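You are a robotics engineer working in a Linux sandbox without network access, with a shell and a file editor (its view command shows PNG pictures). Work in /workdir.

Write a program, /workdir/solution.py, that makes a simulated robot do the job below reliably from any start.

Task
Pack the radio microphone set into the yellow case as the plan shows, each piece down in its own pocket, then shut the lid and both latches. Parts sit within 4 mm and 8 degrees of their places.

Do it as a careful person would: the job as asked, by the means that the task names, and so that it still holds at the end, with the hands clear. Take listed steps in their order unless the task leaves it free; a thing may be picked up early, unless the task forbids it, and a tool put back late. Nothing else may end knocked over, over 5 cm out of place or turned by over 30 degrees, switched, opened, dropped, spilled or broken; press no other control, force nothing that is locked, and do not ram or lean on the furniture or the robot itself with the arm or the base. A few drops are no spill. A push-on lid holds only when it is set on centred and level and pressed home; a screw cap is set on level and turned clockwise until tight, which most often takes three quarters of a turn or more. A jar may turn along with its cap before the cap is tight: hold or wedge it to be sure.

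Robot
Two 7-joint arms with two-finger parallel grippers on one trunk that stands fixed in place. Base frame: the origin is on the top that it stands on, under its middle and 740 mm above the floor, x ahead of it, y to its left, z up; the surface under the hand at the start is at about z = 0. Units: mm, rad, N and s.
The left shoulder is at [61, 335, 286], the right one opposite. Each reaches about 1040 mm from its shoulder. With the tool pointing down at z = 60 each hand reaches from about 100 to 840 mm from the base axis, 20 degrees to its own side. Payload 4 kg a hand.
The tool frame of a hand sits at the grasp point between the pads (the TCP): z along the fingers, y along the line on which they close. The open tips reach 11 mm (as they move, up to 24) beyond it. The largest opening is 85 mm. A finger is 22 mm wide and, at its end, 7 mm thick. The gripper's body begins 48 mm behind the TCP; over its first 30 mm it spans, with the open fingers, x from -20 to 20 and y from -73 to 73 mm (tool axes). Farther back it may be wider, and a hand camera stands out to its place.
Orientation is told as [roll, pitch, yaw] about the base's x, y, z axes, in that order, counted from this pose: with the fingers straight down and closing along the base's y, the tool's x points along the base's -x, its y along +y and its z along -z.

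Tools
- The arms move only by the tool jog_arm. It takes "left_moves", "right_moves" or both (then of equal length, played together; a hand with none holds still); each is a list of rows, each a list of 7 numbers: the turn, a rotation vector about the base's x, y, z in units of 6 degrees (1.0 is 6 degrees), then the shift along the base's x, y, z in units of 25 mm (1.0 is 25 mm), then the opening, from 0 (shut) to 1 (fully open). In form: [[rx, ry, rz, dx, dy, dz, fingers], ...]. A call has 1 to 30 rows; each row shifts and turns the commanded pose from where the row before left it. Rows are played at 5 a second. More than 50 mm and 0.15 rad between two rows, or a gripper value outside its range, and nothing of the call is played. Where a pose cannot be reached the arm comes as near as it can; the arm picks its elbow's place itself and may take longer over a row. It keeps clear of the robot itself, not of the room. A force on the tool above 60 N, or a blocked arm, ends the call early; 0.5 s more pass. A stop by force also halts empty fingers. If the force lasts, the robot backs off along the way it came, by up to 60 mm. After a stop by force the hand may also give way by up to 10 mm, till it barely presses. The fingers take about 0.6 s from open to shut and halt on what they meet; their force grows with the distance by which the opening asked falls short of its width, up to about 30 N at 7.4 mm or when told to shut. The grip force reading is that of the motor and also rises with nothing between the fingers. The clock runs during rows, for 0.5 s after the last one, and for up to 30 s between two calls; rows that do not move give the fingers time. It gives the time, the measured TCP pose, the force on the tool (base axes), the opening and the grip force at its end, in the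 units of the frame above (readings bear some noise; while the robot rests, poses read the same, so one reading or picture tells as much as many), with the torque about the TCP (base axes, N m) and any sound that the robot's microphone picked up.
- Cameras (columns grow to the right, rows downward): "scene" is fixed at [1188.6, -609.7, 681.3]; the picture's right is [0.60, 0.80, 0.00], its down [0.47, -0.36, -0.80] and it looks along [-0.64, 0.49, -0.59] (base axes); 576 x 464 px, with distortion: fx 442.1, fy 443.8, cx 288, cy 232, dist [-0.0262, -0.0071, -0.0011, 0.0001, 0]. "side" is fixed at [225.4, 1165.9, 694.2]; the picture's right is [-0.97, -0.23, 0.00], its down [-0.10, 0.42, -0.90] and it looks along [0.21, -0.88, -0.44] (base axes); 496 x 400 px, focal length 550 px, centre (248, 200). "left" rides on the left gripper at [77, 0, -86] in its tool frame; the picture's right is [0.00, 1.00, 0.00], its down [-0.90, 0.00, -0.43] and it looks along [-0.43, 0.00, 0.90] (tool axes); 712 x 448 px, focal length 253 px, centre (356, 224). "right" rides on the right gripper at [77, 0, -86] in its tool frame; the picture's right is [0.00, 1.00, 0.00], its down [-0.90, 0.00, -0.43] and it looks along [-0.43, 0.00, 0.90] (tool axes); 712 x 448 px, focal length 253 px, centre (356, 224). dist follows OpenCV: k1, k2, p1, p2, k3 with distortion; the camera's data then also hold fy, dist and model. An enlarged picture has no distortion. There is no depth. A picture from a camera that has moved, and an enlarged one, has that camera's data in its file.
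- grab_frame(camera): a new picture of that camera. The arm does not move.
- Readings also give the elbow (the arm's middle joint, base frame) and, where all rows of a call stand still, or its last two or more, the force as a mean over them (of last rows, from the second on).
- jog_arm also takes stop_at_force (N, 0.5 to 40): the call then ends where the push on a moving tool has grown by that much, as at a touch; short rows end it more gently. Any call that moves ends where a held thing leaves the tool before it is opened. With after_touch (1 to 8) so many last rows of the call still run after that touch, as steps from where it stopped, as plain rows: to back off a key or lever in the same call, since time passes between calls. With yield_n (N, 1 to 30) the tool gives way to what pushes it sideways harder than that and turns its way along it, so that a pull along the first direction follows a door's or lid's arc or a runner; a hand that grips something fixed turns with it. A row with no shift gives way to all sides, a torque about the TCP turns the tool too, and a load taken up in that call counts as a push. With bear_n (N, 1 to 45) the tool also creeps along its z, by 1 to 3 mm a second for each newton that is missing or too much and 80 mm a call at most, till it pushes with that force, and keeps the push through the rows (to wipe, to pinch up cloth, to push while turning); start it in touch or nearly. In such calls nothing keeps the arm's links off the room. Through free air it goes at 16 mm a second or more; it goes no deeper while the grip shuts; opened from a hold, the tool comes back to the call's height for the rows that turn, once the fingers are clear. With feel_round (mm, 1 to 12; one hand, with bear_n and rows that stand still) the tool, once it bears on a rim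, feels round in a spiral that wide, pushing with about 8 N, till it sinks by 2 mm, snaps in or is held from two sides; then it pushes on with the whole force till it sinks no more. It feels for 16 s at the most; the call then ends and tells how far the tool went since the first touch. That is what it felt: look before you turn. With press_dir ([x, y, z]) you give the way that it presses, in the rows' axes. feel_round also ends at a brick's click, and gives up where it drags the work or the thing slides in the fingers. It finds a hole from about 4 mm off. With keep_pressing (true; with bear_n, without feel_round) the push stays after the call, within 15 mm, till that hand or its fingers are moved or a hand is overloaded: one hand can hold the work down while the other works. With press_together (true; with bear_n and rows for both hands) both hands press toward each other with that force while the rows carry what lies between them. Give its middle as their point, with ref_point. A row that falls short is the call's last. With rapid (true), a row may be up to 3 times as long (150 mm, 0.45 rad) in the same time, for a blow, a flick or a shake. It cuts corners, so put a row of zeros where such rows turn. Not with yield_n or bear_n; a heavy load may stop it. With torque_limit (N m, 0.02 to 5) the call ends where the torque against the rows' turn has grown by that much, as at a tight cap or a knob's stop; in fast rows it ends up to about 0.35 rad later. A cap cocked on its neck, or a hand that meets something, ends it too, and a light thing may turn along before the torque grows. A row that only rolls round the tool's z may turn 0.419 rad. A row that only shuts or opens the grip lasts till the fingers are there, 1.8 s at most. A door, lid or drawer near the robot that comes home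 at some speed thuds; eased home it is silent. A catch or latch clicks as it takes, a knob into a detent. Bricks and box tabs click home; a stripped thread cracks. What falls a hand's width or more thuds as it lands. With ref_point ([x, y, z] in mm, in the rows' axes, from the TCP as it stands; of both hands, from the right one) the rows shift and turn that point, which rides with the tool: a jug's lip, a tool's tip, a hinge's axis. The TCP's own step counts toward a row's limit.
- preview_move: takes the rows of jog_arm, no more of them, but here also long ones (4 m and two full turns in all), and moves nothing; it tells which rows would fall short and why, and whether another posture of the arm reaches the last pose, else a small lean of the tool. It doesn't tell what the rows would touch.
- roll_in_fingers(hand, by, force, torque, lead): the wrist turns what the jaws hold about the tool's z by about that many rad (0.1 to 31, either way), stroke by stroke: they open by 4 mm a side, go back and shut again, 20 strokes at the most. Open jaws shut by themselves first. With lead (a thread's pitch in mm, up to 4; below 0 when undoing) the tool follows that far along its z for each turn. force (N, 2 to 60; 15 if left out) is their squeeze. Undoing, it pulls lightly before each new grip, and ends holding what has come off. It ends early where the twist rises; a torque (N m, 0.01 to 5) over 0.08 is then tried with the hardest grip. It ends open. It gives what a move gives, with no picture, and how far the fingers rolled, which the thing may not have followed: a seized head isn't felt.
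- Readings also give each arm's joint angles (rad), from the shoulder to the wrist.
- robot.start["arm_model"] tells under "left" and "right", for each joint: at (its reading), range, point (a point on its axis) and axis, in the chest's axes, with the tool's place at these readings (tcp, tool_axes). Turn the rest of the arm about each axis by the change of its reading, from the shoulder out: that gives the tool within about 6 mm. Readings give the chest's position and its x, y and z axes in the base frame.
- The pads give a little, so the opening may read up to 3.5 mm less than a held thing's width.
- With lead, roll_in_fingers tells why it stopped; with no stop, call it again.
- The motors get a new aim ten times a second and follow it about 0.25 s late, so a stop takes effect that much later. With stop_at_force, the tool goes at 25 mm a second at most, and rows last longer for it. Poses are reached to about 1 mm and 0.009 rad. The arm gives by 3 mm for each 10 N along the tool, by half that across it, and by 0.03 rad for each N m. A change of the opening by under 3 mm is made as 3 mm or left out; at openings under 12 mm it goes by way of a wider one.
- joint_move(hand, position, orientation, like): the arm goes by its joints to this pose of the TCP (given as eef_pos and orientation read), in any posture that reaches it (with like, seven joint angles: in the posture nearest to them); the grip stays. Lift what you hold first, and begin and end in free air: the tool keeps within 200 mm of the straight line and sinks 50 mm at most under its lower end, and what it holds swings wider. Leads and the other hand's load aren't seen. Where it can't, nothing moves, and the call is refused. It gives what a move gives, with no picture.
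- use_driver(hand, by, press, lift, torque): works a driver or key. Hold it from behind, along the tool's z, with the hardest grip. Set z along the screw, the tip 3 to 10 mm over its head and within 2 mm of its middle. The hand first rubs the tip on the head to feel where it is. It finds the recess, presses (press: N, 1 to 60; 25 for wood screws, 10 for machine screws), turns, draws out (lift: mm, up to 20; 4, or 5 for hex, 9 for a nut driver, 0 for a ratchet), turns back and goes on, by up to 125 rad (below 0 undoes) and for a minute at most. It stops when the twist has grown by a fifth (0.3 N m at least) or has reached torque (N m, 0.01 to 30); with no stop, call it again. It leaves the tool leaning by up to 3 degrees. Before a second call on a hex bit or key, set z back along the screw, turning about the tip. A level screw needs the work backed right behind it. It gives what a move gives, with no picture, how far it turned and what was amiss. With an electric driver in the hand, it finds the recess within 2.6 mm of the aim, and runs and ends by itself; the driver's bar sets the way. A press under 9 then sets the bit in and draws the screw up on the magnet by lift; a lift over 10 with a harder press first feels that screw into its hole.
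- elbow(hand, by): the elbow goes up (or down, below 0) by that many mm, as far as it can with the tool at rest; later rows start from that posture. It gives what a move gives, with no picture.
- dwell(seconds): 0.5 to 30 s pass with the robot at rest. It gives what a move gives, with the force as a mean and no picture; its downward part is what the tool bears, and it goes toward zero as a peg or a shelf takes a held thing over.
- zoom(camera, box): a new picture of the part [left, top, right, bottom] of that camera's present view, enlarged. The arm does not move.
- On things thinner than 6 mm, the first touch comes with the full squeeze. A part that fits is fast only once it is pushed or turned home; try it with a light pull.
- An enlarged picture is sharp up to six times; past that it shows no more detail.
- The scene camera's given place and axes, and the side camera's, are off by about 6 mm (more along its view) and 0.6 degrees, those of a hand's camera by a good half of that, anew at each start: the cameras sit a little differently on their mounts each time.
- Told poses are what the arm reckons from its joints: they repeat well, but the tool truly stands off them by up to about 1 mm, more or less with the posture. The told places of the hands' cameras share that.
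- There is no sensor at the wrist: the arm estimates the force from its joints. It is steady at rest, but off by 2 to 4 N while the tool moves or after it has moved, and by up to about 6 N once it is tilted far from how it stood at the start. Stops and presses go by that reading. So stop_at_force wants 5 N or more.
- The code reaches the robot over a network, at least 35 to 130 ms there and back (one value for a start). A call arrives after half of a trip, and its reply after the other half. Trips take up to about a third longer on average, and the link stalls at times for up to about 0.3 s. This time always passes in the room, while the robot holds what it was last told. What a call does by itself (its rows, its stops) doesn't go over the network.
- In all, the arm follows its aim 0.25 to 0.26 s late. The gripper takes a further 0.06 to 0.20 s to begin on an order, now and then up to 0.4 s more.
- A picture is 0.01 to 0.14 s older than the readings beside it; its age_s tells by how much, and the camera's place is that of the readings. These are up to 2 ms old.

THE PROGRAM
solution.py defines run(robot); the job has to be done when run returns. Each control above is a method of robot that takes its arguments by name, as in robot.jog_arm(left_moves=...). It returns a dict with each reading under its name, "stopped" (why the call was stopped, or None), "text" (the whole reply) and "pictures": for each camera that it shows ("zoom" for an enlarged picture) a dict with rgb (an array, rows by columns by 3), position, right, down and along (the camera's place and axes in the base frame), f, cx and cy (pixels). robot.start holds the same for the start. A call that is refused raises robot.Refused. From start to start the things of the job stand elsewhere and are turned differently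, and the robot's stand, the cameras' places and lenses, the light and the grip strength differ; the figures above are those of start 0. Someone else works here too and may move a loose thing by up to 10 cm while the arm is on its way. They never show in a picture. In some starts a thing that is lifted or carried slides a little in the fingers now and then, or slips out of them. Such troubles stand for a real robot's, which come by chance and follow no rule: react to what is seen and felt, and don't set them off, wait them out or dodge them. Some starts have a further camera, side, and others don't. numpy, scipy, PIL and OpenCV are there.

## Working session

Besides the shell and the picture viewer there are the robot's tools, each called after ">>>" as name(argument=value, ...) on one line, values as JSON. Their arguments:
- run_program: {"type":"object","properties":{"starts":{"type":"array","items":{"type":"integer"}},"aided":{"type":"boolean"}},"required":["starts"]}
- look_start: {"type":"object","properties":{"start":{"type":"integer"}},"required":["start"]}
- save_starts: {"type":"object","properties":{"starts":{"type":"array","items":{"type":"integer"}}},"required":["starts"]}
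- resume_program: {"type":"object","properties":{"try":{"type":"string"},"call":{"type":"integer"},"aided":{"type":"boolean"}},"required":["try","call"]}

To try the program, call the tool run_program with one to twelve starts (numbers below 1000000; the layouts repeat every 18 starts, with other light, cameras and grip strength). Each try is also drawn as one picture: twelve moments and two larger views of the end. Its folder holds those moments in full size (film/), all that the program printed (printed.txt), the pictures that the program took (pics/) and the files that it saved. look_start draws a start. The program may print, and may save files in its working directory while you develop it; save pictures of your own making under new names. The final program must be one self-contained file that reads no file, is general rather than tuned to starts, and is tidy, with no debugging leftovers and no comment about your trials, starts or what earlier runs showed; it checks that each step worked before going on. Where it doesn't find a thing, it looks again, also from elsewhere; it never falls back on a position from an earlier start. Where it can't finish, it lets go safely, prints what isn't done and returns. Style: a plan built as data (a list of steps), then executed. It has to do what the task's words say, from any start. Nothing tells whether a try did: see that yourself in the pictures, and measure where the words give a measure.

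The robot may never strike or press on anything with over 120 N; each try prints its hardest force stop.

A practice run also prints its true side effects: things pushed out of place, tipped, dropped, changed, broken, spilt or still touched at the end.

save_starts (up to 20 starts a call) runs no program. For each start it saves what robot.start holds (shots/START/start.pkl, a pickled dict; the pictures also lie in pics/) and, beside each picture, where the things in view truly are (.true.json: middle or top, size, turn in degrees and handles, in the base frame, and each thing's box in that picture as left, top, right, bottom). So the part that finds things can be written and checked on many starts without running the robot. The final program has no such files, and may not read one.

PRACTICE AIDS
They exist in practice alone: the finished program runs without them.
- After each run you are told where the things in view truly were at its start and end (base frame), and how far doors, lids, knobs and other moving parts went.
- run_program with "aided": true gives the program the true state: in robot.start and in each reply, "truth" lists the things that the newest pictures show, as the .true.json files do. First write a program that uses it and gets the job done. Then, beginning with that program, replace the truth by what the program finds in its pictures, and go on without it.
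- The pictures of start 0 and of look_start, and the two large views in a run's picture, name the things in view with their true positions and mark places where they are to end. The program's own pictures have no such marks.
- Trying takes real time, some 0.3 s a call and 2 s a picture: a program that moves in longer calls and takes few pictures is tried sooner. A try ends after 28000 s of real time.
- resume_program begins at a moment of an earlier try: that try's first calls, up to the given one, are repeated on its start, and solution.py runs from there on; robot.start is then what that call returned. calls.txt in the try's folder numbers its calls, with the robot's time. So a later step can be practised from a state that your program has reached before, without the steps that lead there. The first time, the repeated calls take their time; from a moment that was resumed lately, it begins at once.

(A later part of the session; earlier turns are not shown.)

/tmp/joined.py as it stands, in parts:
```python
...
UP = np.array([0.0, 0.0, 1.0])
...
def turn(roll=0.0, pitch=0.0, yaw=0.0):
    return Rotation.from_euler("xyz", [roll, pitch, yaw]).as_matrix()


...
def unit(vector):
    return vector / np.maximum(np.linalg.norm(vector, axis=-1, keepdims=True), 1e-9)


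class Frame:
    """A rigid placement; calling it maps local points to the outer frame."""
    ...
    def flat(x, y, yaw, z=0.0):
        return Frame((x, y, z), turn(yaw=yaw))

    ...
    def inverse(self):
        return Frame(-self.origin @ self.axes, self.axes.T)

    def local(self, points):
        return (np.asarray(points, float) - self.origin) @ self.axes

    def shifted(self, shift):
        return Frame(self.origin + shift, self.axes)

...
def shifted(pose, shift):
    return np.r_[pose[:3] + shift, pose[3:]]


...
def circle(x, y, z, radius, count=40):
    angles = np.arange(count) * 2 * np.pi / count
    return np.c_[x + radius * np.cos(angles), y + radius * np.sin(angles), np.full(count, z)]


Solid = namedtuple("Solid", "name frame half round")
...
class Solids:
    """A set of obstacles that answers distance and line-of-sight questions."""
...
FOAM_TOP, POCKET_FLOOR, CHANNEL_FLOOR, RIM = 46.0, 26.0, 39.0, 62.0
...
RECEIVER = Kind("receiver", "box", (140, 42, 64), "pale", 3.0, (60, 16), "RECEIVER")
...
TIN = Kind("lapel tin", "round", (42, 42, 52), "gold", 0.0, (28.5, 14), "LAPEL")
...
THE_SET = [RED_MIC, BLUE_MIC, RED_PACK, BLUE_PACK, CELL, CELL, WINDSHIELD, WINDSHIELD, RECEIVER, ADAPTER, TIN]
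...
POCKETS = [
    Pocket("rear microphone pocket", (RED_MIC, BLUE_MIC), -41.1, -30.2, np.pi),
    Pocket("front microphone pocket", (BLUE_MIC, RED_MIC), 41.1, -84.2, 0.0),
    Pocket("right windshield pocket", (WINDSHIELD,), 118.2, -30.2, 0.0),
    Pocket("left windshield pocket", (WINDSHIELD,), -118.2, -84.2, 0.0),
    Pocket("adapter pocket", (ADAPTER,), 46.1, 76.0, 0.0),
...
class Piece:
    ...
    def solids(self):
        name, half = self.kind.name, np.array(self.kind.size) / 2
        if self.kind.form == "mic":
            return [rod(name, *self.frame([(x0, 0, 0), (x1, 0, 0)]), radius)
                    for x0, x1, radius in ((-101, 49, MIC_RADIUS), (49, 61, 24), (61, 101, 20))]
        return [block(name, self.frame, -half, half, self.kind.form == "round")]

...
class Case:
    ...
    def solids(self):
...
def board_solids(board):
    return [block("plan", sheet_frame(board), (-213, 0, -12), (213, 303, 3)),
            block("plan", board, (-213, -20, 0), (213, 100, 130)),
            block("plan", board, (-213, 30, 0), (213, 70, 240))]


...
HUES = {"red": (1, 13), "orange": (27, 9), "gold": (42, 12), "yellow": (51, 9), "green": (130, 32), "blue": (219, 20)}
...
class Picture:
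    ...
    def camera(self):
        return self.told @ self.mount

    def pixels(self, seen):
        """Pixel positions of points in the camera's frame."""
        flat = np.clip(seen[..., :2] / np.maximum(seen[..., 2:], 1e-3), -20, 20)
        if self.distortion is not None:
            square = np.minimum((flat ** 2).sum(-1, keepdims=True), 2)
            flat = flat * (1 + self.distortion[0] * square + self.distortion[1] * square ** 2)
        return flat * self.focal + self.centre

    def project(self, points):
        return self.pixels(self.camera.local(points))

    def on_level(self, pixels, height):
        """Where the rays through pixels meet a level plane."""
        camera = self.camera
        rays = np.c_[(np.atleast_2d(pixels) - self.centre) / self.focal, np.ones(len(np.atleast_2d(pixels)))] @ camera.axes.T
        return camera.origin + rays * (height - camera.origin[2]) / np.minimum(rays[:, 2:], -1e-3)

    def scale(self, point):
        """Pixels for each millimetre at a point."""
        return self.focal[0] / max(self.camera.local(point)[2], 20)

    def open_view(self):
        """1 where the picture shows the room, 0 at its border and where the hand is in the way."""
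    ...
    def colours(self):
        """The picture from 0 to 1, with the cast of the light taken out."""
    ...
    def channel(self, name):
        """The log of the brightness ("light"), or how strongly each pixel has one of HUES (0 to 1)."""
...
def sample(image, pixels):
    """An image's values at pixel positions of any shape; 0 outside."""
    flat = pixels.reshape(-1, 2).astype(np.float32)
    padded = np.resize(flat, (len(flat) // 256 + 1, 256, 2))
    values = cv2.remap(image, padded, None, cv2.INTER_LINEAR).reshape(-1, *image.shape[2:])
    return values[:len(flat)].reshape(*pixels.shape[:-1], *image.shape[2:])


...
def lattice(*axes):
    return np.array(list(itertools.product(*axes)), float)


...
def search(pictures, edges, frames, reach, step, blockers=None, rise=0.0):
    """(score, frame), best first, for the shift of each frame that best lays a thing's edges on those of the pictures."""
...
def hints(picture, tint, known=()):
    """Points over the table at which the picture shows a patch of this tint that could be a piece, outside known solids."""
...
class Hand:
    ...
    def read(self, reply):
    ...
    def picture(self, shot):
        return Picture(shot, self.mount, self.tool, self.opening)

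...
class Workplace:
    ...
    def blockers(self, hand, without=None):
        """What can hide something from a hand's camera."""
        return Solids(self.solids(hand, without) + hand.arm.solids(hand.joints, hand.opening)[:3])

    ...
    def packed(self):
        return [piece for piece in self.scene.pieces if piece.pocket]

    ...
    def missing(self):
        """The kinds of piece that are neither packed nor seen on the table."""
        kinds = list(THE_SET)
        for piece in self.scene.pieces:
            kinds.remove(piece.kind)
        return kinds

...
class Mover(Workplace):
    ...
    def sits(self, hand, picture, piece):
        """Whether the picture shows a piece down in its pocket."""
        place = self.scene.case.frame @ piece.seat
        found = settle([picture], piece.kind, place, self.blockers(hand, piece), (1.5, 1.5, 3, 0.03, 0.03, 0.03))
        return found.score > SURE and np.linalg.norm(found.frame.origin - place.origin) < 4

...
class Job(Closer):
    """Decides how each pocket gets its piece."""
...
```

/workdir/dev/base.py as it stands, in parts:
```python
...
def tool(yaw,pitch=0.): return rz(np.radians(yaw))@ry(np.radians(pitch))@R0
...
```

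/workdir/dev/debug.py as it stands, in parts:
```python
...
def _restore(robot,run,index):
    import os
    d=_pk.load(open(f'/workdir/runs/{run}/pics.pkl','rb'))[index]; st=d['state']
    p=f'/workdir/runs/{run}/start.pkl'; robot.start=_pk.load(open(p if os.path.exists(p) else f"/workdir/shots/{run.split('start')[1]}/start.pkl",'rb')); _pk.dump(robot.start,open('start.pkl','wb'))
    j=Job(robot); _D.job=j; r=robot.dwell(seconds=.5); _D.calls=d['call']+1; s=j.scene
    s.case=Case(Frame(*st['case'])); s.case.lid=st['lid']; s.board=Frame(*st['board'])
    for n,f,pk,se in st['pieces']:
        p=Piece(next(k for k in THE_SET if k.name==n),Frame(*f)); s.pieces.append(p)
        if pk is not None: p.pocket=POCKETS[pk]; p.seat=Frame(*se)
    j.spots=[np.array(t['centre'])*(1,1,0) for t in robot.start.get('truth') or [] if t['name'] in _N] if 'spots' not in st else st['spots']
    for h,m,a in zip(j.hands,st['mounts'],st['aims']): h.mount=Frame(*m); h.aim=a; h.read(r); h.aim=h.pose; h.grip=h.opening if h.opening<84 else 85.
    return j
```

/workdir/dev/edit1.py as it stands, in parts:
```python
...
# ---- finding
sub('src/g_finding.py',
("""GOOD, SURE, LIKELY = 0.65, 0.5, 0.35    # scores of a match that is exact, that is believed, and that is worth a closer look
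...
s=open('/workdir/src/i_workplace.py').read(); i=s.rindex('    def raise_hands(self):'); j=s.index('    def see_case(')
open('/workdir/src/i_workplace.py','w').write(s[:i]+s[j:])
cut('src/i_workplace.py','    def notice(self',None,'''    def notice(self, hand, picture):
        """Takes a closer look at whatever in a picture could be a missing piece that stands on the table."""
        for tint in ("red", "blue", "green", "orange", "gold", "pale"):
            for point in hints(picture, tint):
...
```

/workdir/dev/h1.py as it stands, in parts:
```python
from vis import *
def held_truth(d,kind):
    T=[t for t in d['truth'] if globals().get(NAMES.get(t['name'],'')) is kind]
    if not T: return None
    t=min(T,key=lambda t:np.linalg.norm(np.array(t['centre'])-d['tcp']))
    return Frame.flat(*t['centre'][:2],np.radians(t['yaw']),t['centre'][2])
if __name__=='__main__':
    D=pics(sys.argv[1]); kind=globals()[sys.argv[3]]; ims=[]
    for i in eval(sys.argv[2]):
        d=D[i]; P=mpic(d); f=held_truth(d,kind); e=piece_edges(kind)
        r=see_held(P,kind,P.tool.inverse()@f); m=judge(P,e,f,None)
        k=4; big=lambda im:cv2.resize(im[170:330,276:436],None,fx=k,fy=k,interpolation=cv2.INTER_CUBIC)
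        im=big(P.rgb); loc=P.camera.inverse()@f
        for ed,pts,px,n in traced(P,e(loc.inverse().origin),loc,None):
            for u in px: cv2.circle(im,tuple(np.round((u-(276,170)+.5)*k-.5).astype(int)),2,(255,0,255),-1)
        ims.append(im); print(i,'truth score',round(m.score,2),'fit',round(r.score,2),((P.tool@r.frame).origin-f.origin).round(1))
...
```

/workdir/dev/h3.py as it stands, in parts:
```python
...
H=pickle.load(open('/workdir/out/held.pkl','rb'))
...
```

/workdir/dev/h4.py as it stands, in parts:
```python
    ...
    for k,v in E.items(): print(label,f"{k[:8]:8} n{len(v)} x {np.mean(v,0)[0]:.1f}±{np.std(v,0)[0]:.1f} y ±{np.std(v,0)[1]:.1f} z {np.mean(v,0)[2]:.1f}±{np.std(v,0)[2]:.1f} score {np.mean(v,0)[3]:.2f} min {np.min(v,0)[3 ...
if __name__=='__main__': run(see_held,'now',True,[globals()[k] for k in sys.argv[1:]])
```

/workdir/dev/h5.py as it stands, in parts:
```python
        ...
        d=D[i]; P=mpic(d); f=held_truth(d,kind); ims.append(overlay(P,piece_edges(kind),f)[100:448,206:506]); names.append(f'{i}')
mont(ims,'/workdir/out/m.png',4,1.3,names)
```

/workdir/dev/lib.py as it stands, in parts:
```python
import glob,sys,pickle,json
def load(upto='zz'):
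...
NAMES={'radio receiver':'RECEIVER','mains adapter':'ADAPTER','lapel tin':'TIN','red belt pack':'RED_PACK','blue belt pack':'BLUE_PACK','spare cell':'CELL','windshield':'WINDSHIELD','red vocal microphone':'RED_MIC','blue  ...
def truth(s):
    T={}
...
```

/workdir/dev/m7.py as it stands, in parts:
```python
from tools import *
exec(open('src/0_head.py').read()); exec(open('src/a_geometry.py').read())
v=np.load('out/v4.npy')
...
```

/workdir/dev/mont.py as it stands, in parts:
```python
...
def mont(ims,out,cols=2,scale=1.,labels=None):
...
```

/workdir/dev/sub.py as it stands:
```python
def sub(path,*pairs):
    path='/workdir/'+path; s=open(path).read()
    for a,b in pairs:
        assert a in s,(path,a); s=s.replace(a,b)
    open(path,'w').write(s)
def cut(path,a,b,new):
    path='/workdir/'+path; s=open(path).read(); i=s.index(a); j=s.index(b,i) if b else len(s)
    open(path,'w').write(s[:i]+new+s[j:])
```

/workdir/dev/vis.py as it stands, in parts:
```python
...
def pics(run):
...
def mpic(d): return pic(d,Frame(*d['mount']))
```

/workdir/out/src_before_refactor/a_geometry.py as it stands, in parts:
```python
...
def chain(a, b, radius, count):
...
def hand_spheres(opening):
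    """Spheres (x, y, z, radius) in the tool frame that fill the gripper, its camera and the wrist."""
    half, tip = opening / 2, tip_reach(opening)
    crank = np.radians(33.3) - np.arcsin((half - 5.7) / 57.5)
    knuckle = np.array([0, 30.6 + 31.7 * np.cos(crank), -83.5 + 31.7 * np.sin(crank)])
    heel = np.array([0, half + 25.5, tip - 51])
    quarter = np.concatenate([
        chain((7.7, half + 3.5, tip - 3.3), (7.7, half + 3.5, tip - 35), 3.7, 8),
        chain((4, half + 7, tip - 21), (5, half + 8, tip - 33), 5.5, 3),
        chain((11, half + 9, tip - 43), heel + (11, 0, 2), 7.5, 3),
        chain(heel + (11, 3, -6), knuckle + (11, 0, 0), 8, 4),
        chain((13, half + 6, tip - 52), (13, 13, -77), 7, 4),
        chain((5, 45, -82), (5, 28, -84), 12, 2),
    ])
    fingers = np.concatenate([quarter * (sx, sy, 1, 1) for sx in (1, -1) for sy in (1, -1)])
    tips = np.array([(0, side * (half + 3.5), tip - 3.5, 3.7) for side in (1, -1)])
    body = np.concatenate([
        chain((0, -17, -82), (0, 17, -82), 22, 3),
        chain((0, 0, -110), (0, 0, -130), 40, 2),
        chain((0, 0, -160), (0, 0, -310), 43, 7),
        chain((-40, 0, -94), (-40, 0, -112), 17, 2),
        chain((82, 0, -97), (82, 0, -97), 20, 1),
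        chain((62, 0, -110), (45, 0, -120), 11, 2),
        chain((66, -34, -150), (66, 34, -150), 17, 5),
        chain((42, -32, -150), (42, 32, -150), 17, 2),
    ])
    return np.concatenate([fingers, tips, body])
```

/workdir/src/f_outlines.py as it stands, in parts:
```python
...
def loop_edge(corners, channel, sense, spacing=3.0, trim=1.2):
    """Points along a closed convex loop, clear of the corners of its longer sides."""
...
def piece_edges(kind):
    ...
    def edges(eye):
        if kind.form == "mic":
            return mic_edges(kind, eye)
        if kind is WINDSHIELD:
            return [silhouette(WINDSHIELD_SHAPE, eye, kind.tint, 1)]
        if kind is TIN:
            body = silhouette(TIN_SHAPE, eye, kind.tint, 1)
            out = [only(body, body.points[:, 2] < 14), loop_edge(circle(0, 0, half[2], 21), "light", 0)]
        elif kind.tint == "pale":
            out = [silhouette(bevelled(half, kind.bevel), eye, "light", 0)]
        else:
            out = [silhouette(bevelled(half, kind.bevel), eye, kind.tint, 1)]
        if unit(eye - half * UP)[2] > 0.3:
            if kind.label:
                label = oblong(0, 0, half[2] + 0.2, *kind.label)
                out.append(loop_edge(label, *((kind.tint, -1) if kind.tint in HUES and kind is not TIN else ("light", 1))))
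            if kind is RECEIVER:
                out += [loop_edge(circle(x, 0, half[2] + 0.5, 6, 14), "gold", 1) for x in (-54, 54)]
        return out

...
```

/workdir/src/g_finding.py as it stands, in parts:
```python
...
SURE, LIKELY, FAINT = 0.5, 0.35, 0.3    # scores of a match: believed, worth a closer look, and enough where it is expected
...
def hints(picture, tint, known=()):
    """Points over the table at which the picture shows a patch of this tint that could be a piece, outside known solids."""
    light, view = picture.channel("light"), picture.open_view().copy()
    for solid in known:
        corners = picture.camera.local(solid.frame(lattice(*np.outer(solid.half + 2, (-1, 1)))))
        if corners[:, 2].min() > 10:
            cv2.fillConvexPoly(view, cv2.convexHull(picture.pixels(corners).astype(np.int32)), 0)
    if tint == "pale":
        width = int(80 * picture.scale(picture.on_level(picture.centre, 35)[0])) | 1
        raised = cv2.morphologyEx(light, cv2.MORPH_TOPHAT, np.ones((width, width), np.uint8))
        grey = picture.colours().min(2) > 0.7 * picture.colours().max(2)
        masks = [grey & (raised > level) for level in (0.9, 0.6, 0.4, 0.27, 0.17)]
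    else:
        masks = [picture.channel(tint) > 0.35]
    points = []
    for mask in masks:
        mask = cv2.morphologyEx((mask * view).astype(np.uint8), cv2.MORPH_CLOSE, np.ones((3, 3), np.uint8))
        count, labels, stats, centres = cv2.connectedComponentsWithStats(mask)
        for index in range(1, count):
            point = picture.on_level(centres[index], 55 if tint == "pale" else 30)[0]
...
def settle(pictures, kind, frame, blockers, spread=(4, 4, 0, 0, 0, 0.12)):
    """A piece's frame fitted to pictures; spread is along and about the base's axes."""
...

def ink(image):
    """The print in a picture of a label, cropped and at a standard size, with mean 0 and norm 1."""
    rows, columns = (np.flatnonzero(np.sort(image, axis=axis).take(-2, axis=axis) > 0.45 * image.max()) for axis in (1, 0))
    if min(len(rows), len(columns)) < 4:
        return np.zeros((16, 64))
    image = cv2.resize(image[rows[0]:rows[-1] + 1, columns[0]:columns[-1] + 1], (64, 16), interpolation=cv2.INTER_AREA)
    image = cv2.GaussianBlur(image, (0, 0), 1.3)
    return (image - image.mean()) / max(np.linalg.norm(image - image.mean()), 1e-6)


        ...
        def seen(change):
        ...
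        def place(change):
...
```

```bash
cd /workdir/dev && cat > p1.py <<'E'
from vis import *
import types
ims=[];names=[]
def restore(j,d):
    st=d['state']; s=j.scene; s.pieces=[]; s.case=Case(Frame(*st['case'])); s.board=Frame(*st['board']); s.case.lid=st['lid']
    for n,f,pk,se in st['pieces']:
        p=Piece(next(k for k in THE_SET if k.name==n),Frame(*f)); s.pieces.append(p)
        if pk is not None: p.pocket=POCKETS[pk]; p.seat=Frame(*se)
    for h,q,m,a in zip(j.hands,st['joints'],st['mounts'],st['aims']): h.joints=q; h.mount=Frame(*m); h.aim=h.pose=a
    j.spots=st.get('spots',[])
    return j.hands[d['cam']=='right']
def job(run): return Job(types.SimpleNamespace(start=pickle.load(open(f'/workdir/runs/{run}/start.pkl','rb'))))
if __name__=='__main__':
  for run in sys.argv[1:]:
    D=pics(run); j=job(run)
    for i,d in enumerate(D):
        if d['tag']!='survey' or len(d['state']['pieces'])<9 or i<30: continue
        h=restore(j,d); P=mpic(d)
        for kind in set(j.missing()):
            if kind.tint not in('pale','gold'): continue
            T=[t for t in d['truth'] if globals().get(NAMES.get(t['name'],'')) is kind]
            alike = [solid for piece in j.scene.pieces if kind.tint in ("pale", piece.kind.tint) for solid in piece.solids()]
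            if kind is TIN: alike += [solid for solid in j.scene.case.solids() if solid.name != "foam"]
            pts=hints(P,kind.tint,alike+board_solids(j.scene.board)); im=P.rgb.copy()
            for k,q in enumerate(pts): u=P.project(q).astype(int); cv2.putText(im,str(k),tuple(u),0,.8,(255,0,255),2); cv2.circle(im,tuple(u),3,(255,0,255),-1)
            for t in T: cv2.circle(im,tuple(P.project(np.array(t['centre'])).astype(int)),9,(0,255,0),2)
            ims.append(im); names.append(f'{run[-2:]} {i} {kind.name}')
    del D
  print(len(ims)); mont(ims[:12],'/workdir/out/m.png',3,.75,names[:12])
E
python p1.py 021_start46 021_start41
```

```text
22
```

View /workdir/out/m.png

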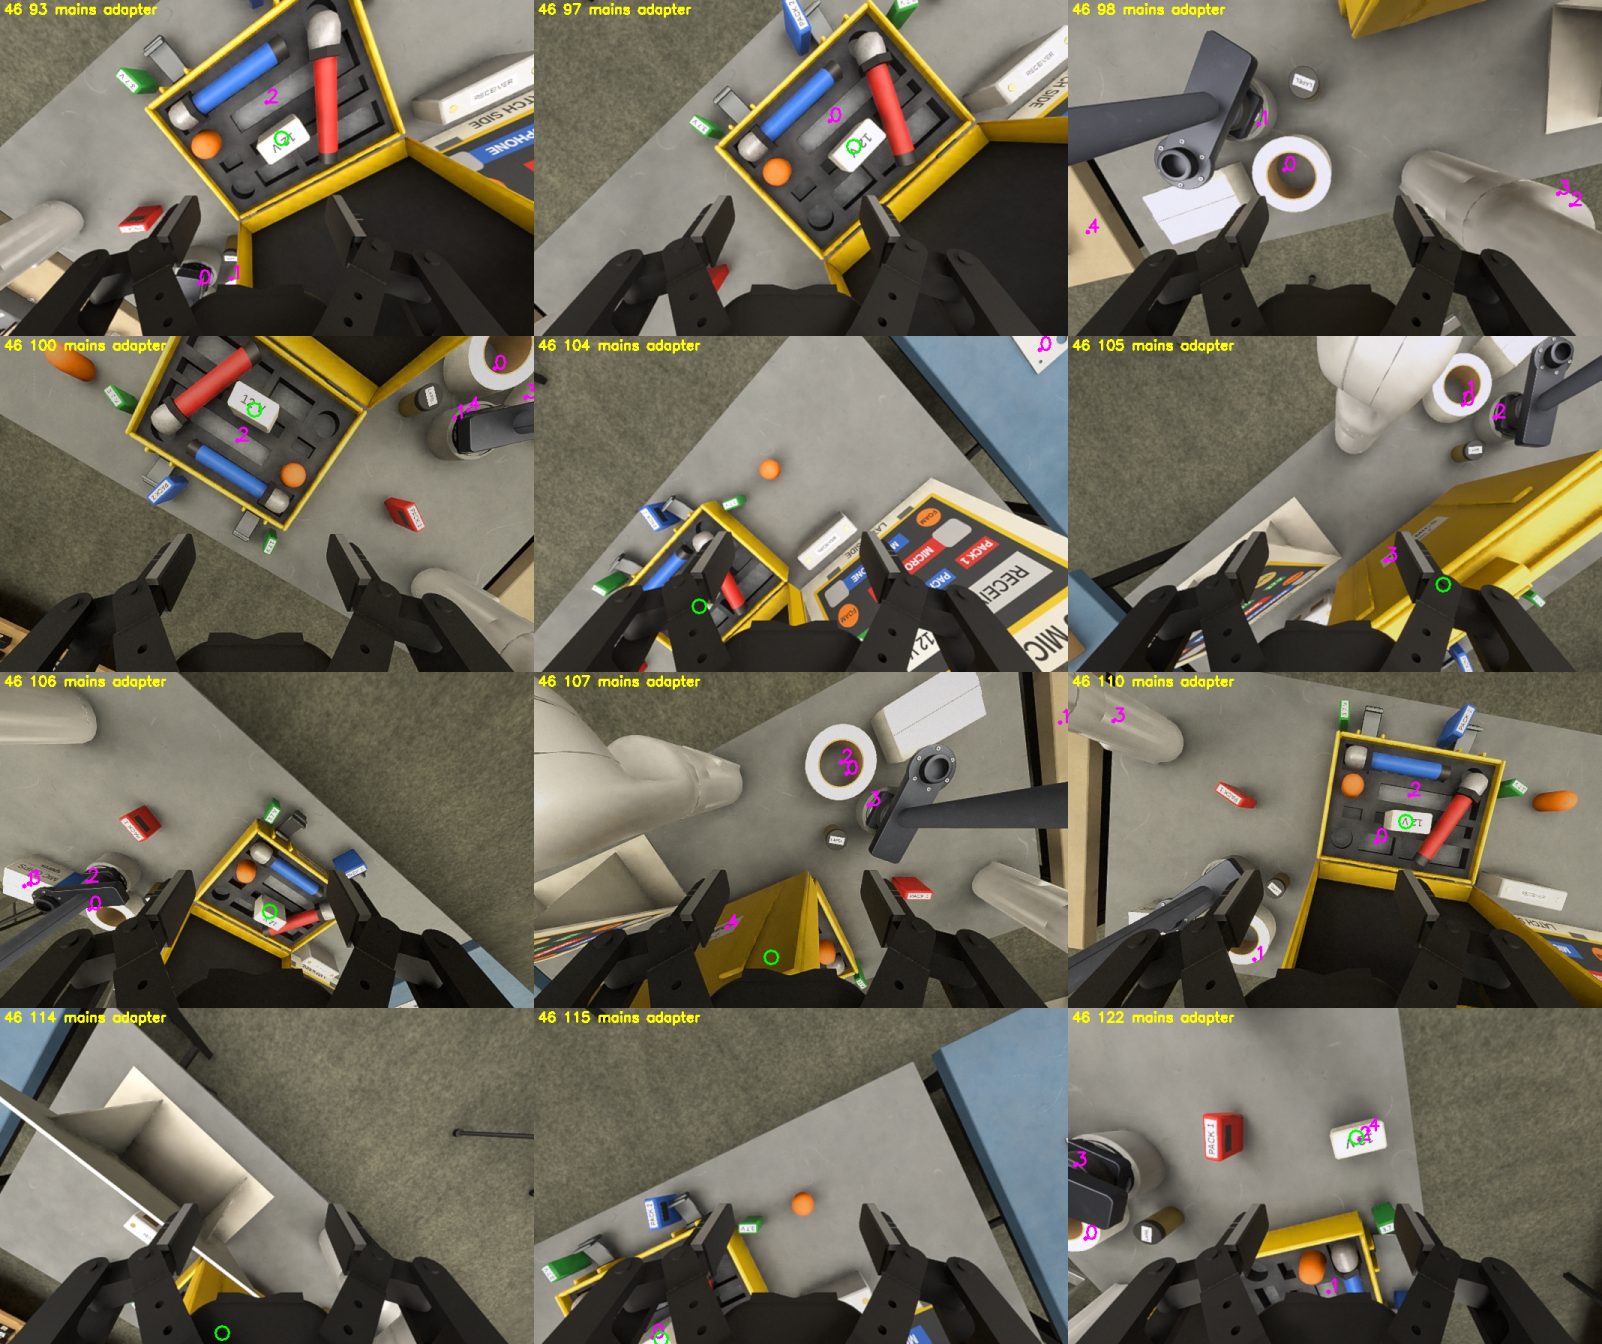

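```bash
cd /workdir/dev && cat > p2.py <<'E'
from p1 import *
run='021_start46'; D=pics(run); j=job(run); d=D[93]; h=restore(j,d); P=mpic(d)
light=P.channel('light'); width = int(80 * P.scale(P.on_level(P.centre, 35)[0])) | 1
raised = cv2.morphologyEx(light, cv2.MORPH_TOPHAT, np.ones((width, width), np.uint8))
grey = P.colours().min(2) > 0.7 * P.colours().max(2)
view=P.open_view().copy()
for solid in [s for p in j.scene.pieces for s in p.solids()]+board_solids(j.scene.board):
    corners = P.camera.local(solid.frame(lattice(*np.outer(solid.half + 2, (-1, 1)))))
    if corners[:, 2].min() > 10: cv2.fillConvexPoly(view, cv2.convexHull(P.pixels(corners).astype(np.int32)), 0)
g=lambda a:np.dstack([np.clip(a*255,0,255).astype(np.uint8)]*3)
mont([g(raised/2),g(grey*1.),g(view),g((raised>.9)*grey*view)],'/workdir/out/m.png',2,.8,['r','g','v','m']); print(width, hints(P,'pale'))
E
python p2.py
```

```text
57 [array([ 526.8047458 , -131.18449767,   55.        ]), array([368.82718834,  49.48550339,  55.        ]), array([ 447.63564292, -480.95937705,   55.        ]), array([ 405.24734632, -432.2979702 ,   55.        ]), array([122.43233054, 139.49527122,  55.        ]), array([ 85.10300185, -71.39422245,  55.        ]), array([-10.10987432, -12.82224777,  55.        ]), array([ 20.79016702, -84.77248836,  55.        ]), array([ 509.20248075, -392.29625654,   55.        ]), array([424.173801  , -82.07045346,  55.        ]), array([ 493.77222062, -398.34207836,   55.        ])]
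```

View /workdir/out/m.png

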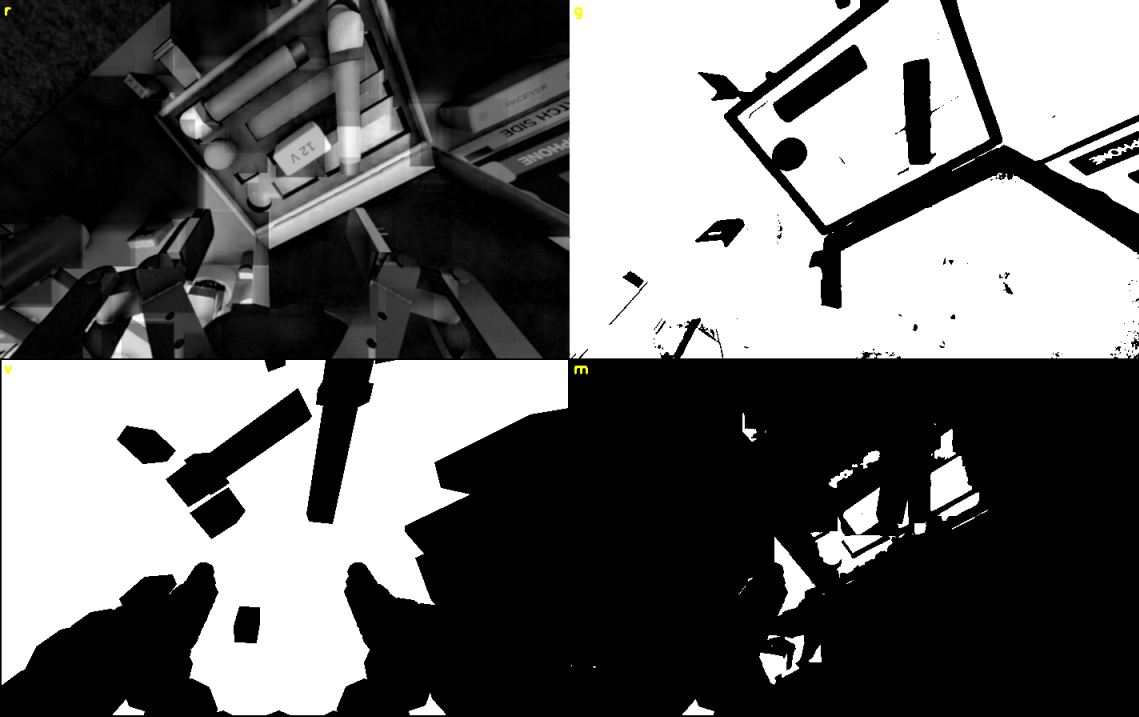

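```bash
cd /workdir/dev && cat > p3.py <<'E'
from p1 import *
old=hints
def new(picture, tint, known=(),step=.08):
    light, view = picture.channel("light"), picture.open_view().copy()
    if tint == "pale":
        grey = picture.colours().min(2) > 0.7 * picture.colours().max(2)
        masks = [grey & (light > level) for level in np.arange(0, -1.2, -step)]
    points = []
    for mask in masks:
        mask = cv2.morphologyEx((mask * view).astype(np.uint8), cv2.MORPH_CLOSE, np.ones((3, 3), np.uint8))
        count, labels, stats, centres = cv2.connectedComponentsWithStats(mask)
        for index in range(1, count):
            point = picture.on_level(centres[index], 55 if tint == "pale" else 30)[0]
            scale, (width, height, area) = picture.scale(point), stats[index, 2:]
            if area < max(130 * scale ** 2, 14, 0.2 * width * height) or max(width, height) > 220 * scale:
                continue
            if tint == "pale":
                gap = cv2.distanceTransform((labels != index).astype(np.uint8), cv2.DIST_L2, 3)
                if np.median(light[gap == 0]) - np.percentile(light[(gap > 2) & (gap < 4 + 18 * scale)], 88) < 0.1:
                    continue
            if unit(picture.camera.origin - point)[2] > 0.45 and all(np.linalg.norm(point - other) > 14 for other in points):
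                points.append(point)
    return points
R={}
import glob
for run in sorted(glob.glob('/workdir/runs/018*')+glob.glob('/workdir/runs/021*')):
    run=run.split('/')[-1]; D=pics(run)
    for i,d in enumerate(D):
        if d['tag']!='survey': continue
        P=mpic(d); H=[]
        for f in(old,new): t0=time.time(); H.append(f(P,'pale')); R.setdefault('time'+f.__name__,[]).append((time.time()-t0,len(H[-1])))
        for t in d['truth']:
            if t['name'] not in('radio receiver','mains adapter','lapel tin'): continue
            c=np.array(t['centre']); top=c+(0,0,25); u=P.project(top)
            if sample(cv2.erode(P.open_view(),np.ones((21,21),np.uint8)),u[None])[0]<1 or unit(P.camera.origin-c)[2]<.55: continue
            got=[any(np.linalg.norm(P.project(q)-u)/P.scale(top)<(30 if 'rec' in t['name'] else 22) for q in h) for h in H]
            R.setdefault(t['name']+(' case' if c[2]>40 else ''),[]).append(got)
    del D
for k,v in R.items(): print(k,len(v),np.mean(v,0).round(2))
E
python p3.py
```

```text
timehints 153 [0.29 8.2 ]
timenew 153 [ 0.35 12.34]
mains adapter 51 [1. 1.]
radio receiver 33 [0.82 0.94]
lapel tin 49 [0.92 0.96]
radio receiver case 22 [0.5  0.82]
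mains adapter case 36 [0.58 0.89]
lapel tin case 26 [0.42 0.92]
```

```bash
cd /workdir/dev && python - <<'E'
from sub import *
sub('src/g_finding.py',
('''        width = int(80 * picture.scale(picture.on_level(picture.centre, 35)[0])) | 1
        raised = cv2.morphologyEx(light, cv2.MORPH_TOPHAT, np.ones((width, width), np.uint8))
''',''),
('''[grey & (raised > level) for level in (0.9, 0.6, 0.4, 0.27, 0.17)]''','''[grey & (light > level) for level in np.arange(0, -1.2, -0.08)]'''),
('''"""Points over the table at which the picture shows a patch of this tint that could be a piece, outside known solids."""''',
 '''"""Points over the table where the picture shows, outside known solids, a patch that could be a piece; bright ones first."""'''),
('''def ink(image):''','''def seated(picture, kind, place, blockers):
    """Whether a picture shows a piece down at its place, rather than lodged above it or on the rim with one end."""
    slope = (FOAM_TOP - POCKET_FLOOR) / kind.size[0]
    starts = [place.shifted(rise * UP) @ Frame(axes=turn(pitch=lean))
              for rise, lean in ((0, 0), (7, 0), (14, 0), (20, 0), (10, slope), (10, -slope))]
    options = [settle([picture], kind, frame, blockers, (1.5, 1.5, 3, 0.03, 0.03, 0.03)) for frame in starts]
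    down = [option.score for option in options if np.linalg.norm(option.frame.origin - place.origin) < 4]
    return max(down, default=0) > max(SURE, max(option.score for option in options) - 0.03)


def ink(image):'''))
E
cat > s1.py <<'E'
from p1 import *
import re,glob
n=0;R={}
for run in sorted(sum((glob.glob('/workdir/runs/'+a+'*') for a in sys.argv[1:]),[])):
    log=open(run+'/log.txt').read().splitlines(); run=run.split('/')[-1]; D=pics(run)
    try: j=job(run)
    except FileNotFoundError: j=Job(types.SimpleNamespace(start=pickle.load(open(f"/workdir/shots/{int(run.split('start')[1])%18}/start.pkl",'rb'))))
    case=None; seen=set()
    for l in log:
        m=re.search(r'see_case +#(\d+) True.*?case \[(.*?)\] ([\d.]+)',l)
        if m: case=Frame.flat(*map(float,m[2].split()),np.radians(float(m[3])))
        m=re.search(r'sits +#(\d+) (\w+) (.*?) (\d\.\d\d) shown (\S+) \[(.*?)\] seat-err \[(.*?)\]',l)
        if not m: continue
        i=int(m[1]); d=D[i]; h=restore(j,d); P=mpic(d); j.scene.case.frame=case; err=np.array(m[7].split(),float)
        j.scene.solids()
        for p in j.packed():
            if p.kind.name!=m[3] or (i,p.pocket) in seen: continue
            if not any(np.linalg.norm(p.frame.origin-t['centre']-err)<.5 for t in d['truth']): continue
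            seen.add((i,p.pocket)); b=j.blockers(h,p); ok=seated(P,p.kind,p.frame,b)
            slope=20/p.kind.size[0]
            neg=[seated(P,p.kind,f,b) for f in (p.frame.shifted(-7*UP),p.frame.shifted(-10*UP)@Frame(axes=turn(pitch=slope)))] if n%3==0 else None
            n+=1
            if str(ok)!=m[2] or np.linalg.norm(err)>4 or neg and any(neg): print(run,i,m[3],'was',m[2],m[4],'now',ok,'err',err,neg)
    del D
print(n)
E
time python s1.py 018 021
```

```text
018_start18 75 blue belt pack was True 0.91 now True err [-0.1 -0.1  0. ] [np.True_, np.False_]
018_start18 107 lapel tin was True 0.78 now True err [ 0.7  0.2 -0. ] [np.True_, np.False_]
018_start19 63 lapel tin was True 0.78 now True err [0.2 0.  0. ] [np.True_, np.False_]
018_start21 32 red microphone was True 0.80 now True err [ 0.3 -0.1 -0.5] [np.True_, np.False_]
018_start21 36 blue microphone was True 0.79 now False err [-1.3 -0.2 -0.5] None
018_start21 56 spare cell was True 0.83 now True err [-0.7 -0.4  0. ] [np.True_, np.False_]
018_start25 108 receiver was True 0.75 now False err [-0.4 -0.7  0. ] [np.False_, np.False_]
018_start26 40 red microphone was True 0.79 now False err [ 1.3 -1.4 -0.5] None
018_start26 77 spare cell was True 0.83 now True err [1.  0.5 0. ] [np.True_, np.False_]
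018_start26 90 receiver was True 0.73 now False err [ 0.3 -1.1  0. ] [np.False_, False]
018_start31 51 lapel tin was True 0.76 now True err [-0.5 -1.6  0. ] [np.True_, np.False_]
018_start31 63 spare cell was True 0.83 now True err [-1.6 -1.   0. ] [np.True_, np.False_]
021_start41 71 lapel tin was True 0.77 now True err [ 0.5 -1.3 -0. ] [np.True_, np.False_]
021_start41 152 spare cell was True 0.83 now True err [ 1.1  1.  -0. ] [np.True_, np.False_]
021_start41 249 receiver was True 0.74 now True err [ 2.3 -0.8  0. ] [np.False_, np.True_]
021_start41 249 red belt pack was True 0.91 now True err [ 3.6  0.4 -0. ] [np.True_, np.False_]
021_start41 249 blue belt pack was True 0.91 now True err [1.2 1.5 0. ] [np.True_, np.False_]
021_start51 124 receiver was True 0.61 now False err [ -0.9   0.4 -11. ] [np.False_, np.False_]
156
real	0m41.303s
user	0m40.706s
sys	0m0.647s
```

```bash
cd /workdir/dev && cat > s2.py <<'E'
from p1 import *
import re,glob
out=[]
for run in sorted(sum((glob.glob('/workdir/runs/'+a+'*') for a in sys.argv[1:]),[])):
    log=open(run+'/log.txt').read().splitlines(); run=run.split('/')[-1]; D=pics(run)
    try: j=job(run)
    except FileNotFoundError: j=Job(types.SimpleNamespace(start=pickle.load(open(f"/workdir/shots/{int(run.split('start')[1])%18}/start.pkl",'rb'))))
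    case=None; seen=set()
    for l in log:
        m=re.search(r'see_case +#(\d+) True.*?case \[(.*?)\] ([\d.]+)',l)
        if m: case=Frame.flat(*map(float,m[2].split()),np.radians(float(m[3])))
        m=re.search(r'sits +#(\d+) (\w+) (.*?) (\d\.\d\d) shown (\S+) \[(.*?)\] seat-err \[(.*?)\]',l)
        if not m: continue
        i=int(m[1]); d=D[i]; h=restore(j,d); j.scene.case.frame=case; err=np.array(m[7].split(),float)
        j.scene.solids()
        for p in j.packed():
            if p.kind.name!=m[3] or (i,p.pocket) in seen: continue
            if not any(np.linalg.norm(p.frame.origin-t['centre']-err)<.5 for t in d['truth']): continue
            seen.add((i,p.pocket)); b=j.blockers(h,p)
            out.append(dict(run=run,i=i,kind=p.kind.name,d={k:v for k,v in d.items() if k not in('rgb','state','truth')},place=(p.frame.origin,p.frame.axes),err=err,b=[(s.name,s.frame.origin,s.frame.axes,s.half,s.round) for s in b.solids],was=m[2]))
    del D
pickle.dump(out,open('/workdir/out/sits.pkl','wb')); print(len(out))
E
python s2.py 018 021; cat > s3.py <<'E'
from vis import *
S=pickle.load(open('/workdir/out/sits.pkl','rb'))
def get(s):
    d=dict(s['d']); d['rgb']=cv2.imdecode(d['jpg'],1)
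    return mpic(d),next(k for k in THE_SET if k.name==s['kind']),Frame(*s['place']),Solids([Solid(n,Frame(o,a),h,r) for n,o,a,h,r in s['b']])
def opts(P,kind,place,b,spread=(1.5,1.5,3,.03,.03,.03)):
    slope=20/kind.size[0]
    return [settle([P],kind,place.shifted(r*UP)@Frame(axes=turn(pitch=l)),b,spread) for r,l in((0,0),(7,0),(14,0),(20,0),(10,slope),(10,-slope))]
if __name__=='__main__':
  for s in S:
    for key,dz in ((('018_start21',36),0),(('018_start25',108,'receiver'),0),(('018_start26',40),0),(('018_start26',90,'receiver'),0),(('018_start18',75),7),(('018_start19',63),7),(('018_start21',56),7),(('021_start51',124),0)):
        if (s['run'],s['i'],s['kind'])[:len(key)]!=key: continue
        P,k,pl,b=get(s); pl=pl.shifted(-dz*UP)
        print(key,k.name,dz,' | '.join(f'{o.score:.2f}/{o.shown:.2f} {(o.frame.origin-pl.origin).round(1)}' for o in opts(P,k,pl,b)))
E
python s3.py
```

```text
156
('018_start18', 75) blue belt pack 7 0.91/0.86 [0.2 0.5 3.5] | 0.91/0.86 [ 0.6 -0.   4.7] | 0.92/0.88 [ 0.6 -0.   7.8] | 0.78/0.91 [ 0.2  0.4 14.5] | 0.76/0.95 [ 0.8 -0.2  8.2] | 0.71/1.00 [0.4 0.  8. ]
('018_start19', 63) lapel tin 7 0.77/0.73 [-0.7  1.3  3.5] | 0.78/0.75 [0.1 0.5 5.1] | 0.63/0.78 [ 0.9 -0.4 12. ] | 0.45/0.84 [ 0.3 -0.1 20.9] | 0.48/0.77 [0.4 0.2 9.7] | 0.52/1.00 [-0.3  0.8 10.9]
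('018_start21', 36) blue microphone 0 0.79/0.99 [-0.1 -0.4 -0.6] | 0.80/0.99 [-0.1 -0.3 -0.3] | 0.67/0.97 [-0.8  1.3  9.6] | 0.35/0.89 [ 0.6  0.7 19.6] | 0.84/0.94 [-0.7 -0.   4.2] | 0.69/0.95 [-1.6 -0.5  9.1]
('018_start21', 56) spare cell 7 0.82/0.81 [0.2 0.3 3. ] | 0.83/0.81 [ 0.6 -0.2  4.9] | 0.74/0.86 [ 0.3  0.2 10.3] | 0.70/0.90 [ 0.2  0.3 15.6] | 0.53/0.93 [ 0.6 -0.   9. ] | 0.55/1.00 [-0.5  2.1 11.8]
('018_start25', 108, 'receiver') receiver 0 0.58/1.00 [-0.1  0.2  0.1] | 0.54/1.00 [-0.1 -0.3  3.3] | 0.55/1.00 [ 0.2 -1.2  9.3] | 0.50/1.00 [ 0.7 -1.  17.9] | 0.55/1.00 [ 1.3 -2.   6.6] | 0.64/1.00 [-0.8  1.   5.1]
('018_start26', 40) red microphone 0 0.79/0.85 [-0.1 -0.1 -0.5] | 0.82/0.85 [-0.2 -0.   0.1] | 0.65/0.86 [ 0.6  0.7 11.7] | 0.46/0.85 [ 0.9  1.4 18. ] | 0.85/0.85 [-0.5  0.7  4.6] | 0.71/0.87 [ 0.7 -0.2  5. ]
('018_start26', 90, 'receiver') receiver 0 0.50/0.55 [-0.2  0.8 -0.5] | 0.50/0.55 [1.4 0.9 3.5] | 0.30/0.56 [ 0.8 -0.2 12.8] | 0.62/0.74 [-2.  -1.3 22.5] | 0.50/0.54 [2.  0.5 5.6] | 0.39/0.63 [-0.8 -1.9 11.2]
('021_start51', 124) receiver 0 0.53/1.00 [-1.   0.3  3.4] | 0.58/1.00 [0.1 0.6 8.8] | 0.62/1.00 [ 0.3 -0.2 14.9] | 0.58/1.00 [-0.1 -0.  16.5] | 0.66/1.00 [ 1.5 -1.  10.7] | 0.57/1.00 [-1.   1.1 11.7]
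```

```bash
cd /workdir/dev && python - <<'E'
from sub import *
cut('src/g_finding.py','def seated(','def ink(','')
sub('src/f_outlines.py',('''                out.append(loop_edge(label, *((kind.tint, -1) if kind.tint in HUES and kind is not TIN else ("light", 1))))''',
'''                channel, sense = ("light", 1) if kind in (TIN, RECEIVER) else (kind.tint, -1)
                out.append(loop_edge(label, channel, sense, 7.0 if kind is RECEIVER else 3.0))'''))
E
python h4.py RECEIVER; cat > s4.py <<'E'
from s3 import *
R={}
for s in S:
    P,k,pl,b=get(s); o=settle([P],k,pl,b,(1.5,1.5,3,.03,.03,.03)); R.setdefault(k.name.split()[-1],[]).append(o.score)
for k,v in R.items(): print(k,np.sort(v)[:6].round(2),np.median(v).round(2))
E
python s4.py; grep -h "fingers   3[0-9] " ../runs/018*/log.txt ../runs/021*/log.txt | awk '{print $4,$6,$7}' | sort | uniq -c | sort -k2,2 -k4n | awk '$2==36{printf "%s/%s ",$3,$4}'
```

```text
    021_start41 85 receiver [-2.08  0.48 -1.37  0.77]
    021_start41 89 receiver [-2.46 -0.96 -3.85  0.56]
    021_start41 90 receiver [-2.1  -0.52  0.32  0.53]
    021_start46 141 receiver [2.74 0.63 3.53 0.7 ]
    021_start51 118 receiver [ 1.45 -1.1   0.32  0.5 ]
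    021_start51 122 receiver [-0.65  0.18 -5.86  0.58]
    021_start51 123 receiver [-0.54  0.23 -5.66  0.63]
now receiver n37 x -0.1±1.2 y ±0.7 z -1.2±1.6 score 0.75 min 0.50
microphone [0.77 0.78 0.79 0.79 0.79 0.79] 0.82
windshield [0.66 0.71 0.74 0.74 0.74 0.76] 0.79
adapter [0.87 0.89 0.9  0.9  0.9  0.9 ] 0.9
receiver [0.58 0.62 0.66 0.67 0.7  0.72] 0.73
cell [0.58 0.7  0.73 0.73 0.73 0.75] 0.81
pack [0.76 0.76 0.82 0.86 0.87 0.89] 0.9
tin [0.72 0.74 0.75 0.76 0.77 0.77] 0.77
36.3/0.0 36.4/0.0 45.5/ 36.0/0.1 36.5/0.1 36.3/1.5 36.8/1.5 36.3/1.6 36.8/1.6 36.8/1.7 36.4/1.8 36.5/1.8 36.7/1.8 36.8/1.8 37.1/1.8 37.1/1.9 35.9/2.0 36.4/2.0 36.7/3.0 32.8/15.6 
```

```bash
cd /workdir/dev && python - <<'E'
from sub import *
sub('src/a_geometry.py',('''        chain((0, -17, -82), (0, 17, -82), 22, 3),
''','''        chain((0, -17, -82), (0, 17, -82), 22, 3),
        chain((14, -16, -63), (14, 16, -63), 6, 5),
'''))
E
cat > m8.py <<'E'
from vis import *
ims=[]
for r,ix in(('021_start51',(121,122,126,124)),):
    D=pics(r)
    for i in ix:
        P=mpic(D[i]); im=(255*(P.rgb/255.)**.55).astype(np.uint8); m=P.open_view()>0
        cs,_=cv2.findContours(m.astype(np.uint8),cv2.RETR_LIST,cv2.CHAIN_APPROX_NONE); cv2.drawContours(im,cs,-1,(255,0,255),1); ims.append(im[230:,130:580])
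mont(ims,'/workdir/out/m.png',2,1.6,list('abcd'))
E
python m8.py; python h4.py RECEIVER ADAPTER RED_MIC BLUE_MIC
```

```text
    018_start26 39 red microphone [-2.32  0.06 -2.47  0.72]
    021_start41 52 mains adapter [ 2.79  0.48 -1.02  0.88]
    021_start41 85 receiver [-2.08  0.48 -1.37  0.77]
    021_start41 89 receiver [-2.46 -0.96 -3.85  0.56]
    021_start41 90 receiver [-2.1  -0.52  0.32  0.53]
    021_start46 141 receiver [2.74 0.63 3.53 0.7 ]
    021_start51 118 receiver [ 1.45 -1.1   0.32  0.5 ]
    021_start51 122 receiver [-0.65  0.18 -5.86  0.58]
    021_start51 123 receiver [-0.54  0.23 -5.66  0.63]
now micropho n37 x -0.4±1.1 y ±0.8 z -1.3±1.1 score 0.76 min 0.57
now adapter  n24 x 0.5±1.0 y ±0.9 z -0.8±0.4 score 0.84 min 0.59
now receiver n37 x -0.1±1.2 y ±0.7 z -1.2±1.6 score 0.75 min 0.50
```

View /workdir/out/m.png

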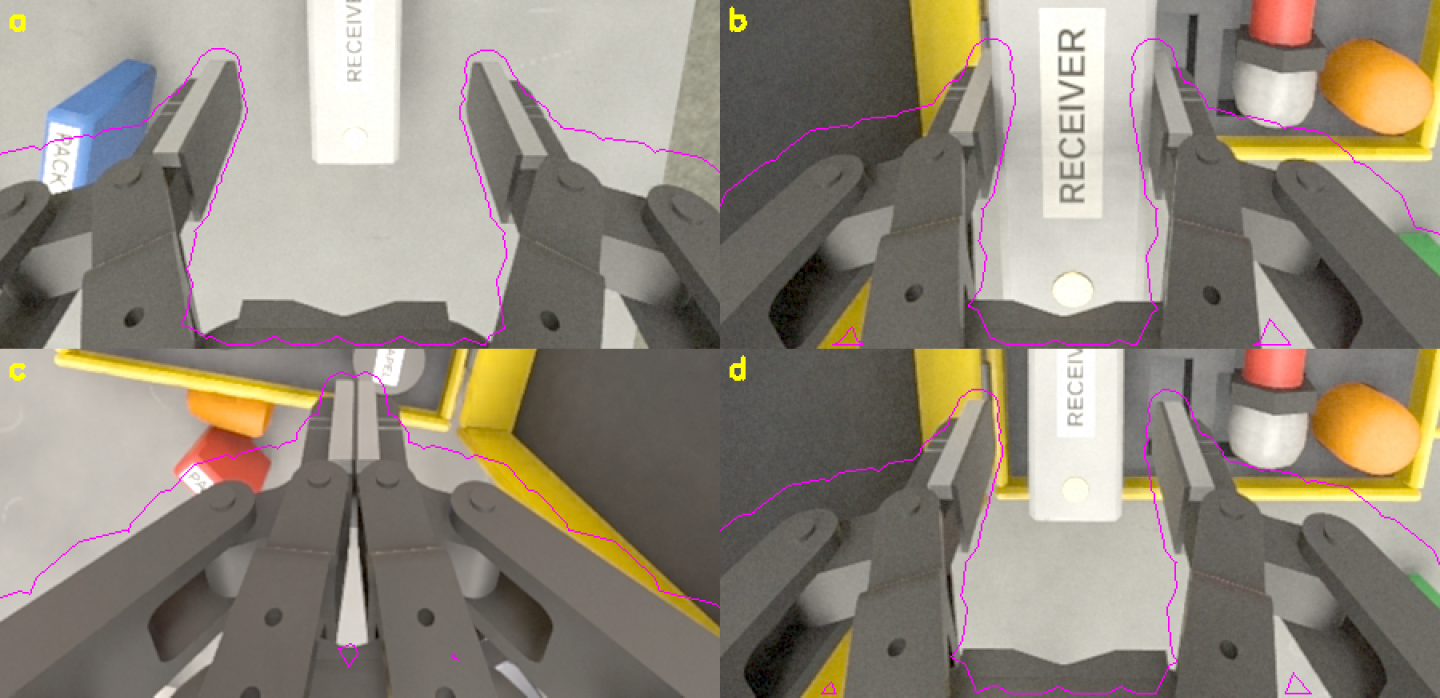

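```bash
cd /workdir/dev && cat > m9.py <<'E'
from vis import *
for r,i in(('021_start51',121),('021_start46',131),('021_start41',47),('018_start18',30)):
    D=pics(r); P=mpic(D[i]); c=P.tool.inverse()@P.camera
    col=P.rgb[:,330].mean(1); row=380+np.argmax(-np.gradient(col[380:])); ray=c.axes@np.r_[(np.array([330,row])-P.centre)/P.focal,1]
    print(r,P.focal,P.size,c.origin.round(1),row,[(c.origin+ray*(x-c.origin[0])/ray[0]).round(1) for x in(20,28,35)])
E
python m9.py
```

```text
021_start51 [252.8 252.8] [712 448] [ 77.6   3.2 -82.9] 423 [array([ 20. ,  -2.1, -53.7]), array([ 28. ,  -1.4, -57.8]), array([ 35. ,  -0.7, -61.3])]
021_start46 [252.8 252.8] [712 448] [ 76.7   1.9 -91.3] 382 [array([ 20. ,  -3.7, -55.1]), array([ 28. ,  -2.9, -60.2]), array([ 35. ,  -2.2, -64.7])]
021_start41 [252.8 252.8] [712 448] [ 77.2  -1.5 -82. ] 412 [array([ 20. ,  -6.6, -51.9]), array([ 28. ,  -5.8, -56.1]), array([ 35. ,  -5.2, -59.8])]
018_start18 [252.8 252.8] [712 448] [ 78.4   1.  -91.2] 380 [array([ 20. ,  -5.3, -53.7]), array([ 28. ,  -4.5, -58.8]), array([ 35. ,  -3.7, -63.3])]
```

```bash
cd /workdir/dev && python - <<'E'
from sub import *
sub('src/a_geometry.py',('chain((14, -16, -63), (14, 16, -63), 6, 5)','chain((14, -16, -57), (14, 16, -57), 6, 5)'))
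E
python h4.py RECEIVER ADAPTER RED_MIC BLUE_MIC
```

```text
    018_start26 39 red microphone [-2.32  0.06 -2.47  0.72]
    021_start41 52 mains adapter [ 2.79  0.48 -1.02  0.88]
    021_start41 85 receiver [-2.08  0.48 -1.37  0.77]
    021_start41 89 receiver [-2.26 -0.96 -0.32  0.52]
    021_start41 90 receiver [-2.13 -0.51 -0.1   0.54]
    021_start41 201 red microphone [ 0.56  1.79 -4.32  0.7 ]
    021_start46 141 receiver [2.74 0.63 3.53 0.7 ]
now micropho n37 x -0.4±1.1 y ±0.7 z -1.3±1.3 score 0.79 min 0.61
now adapter  n24 x 0.5±1.0 y ±0.9 z -0.8±0.4 score 0.84 min 0.59
now receiver n37 x -0.1±1.2 y ±0.7 z -0.9±1.1 score 0.76 min 0.52
```

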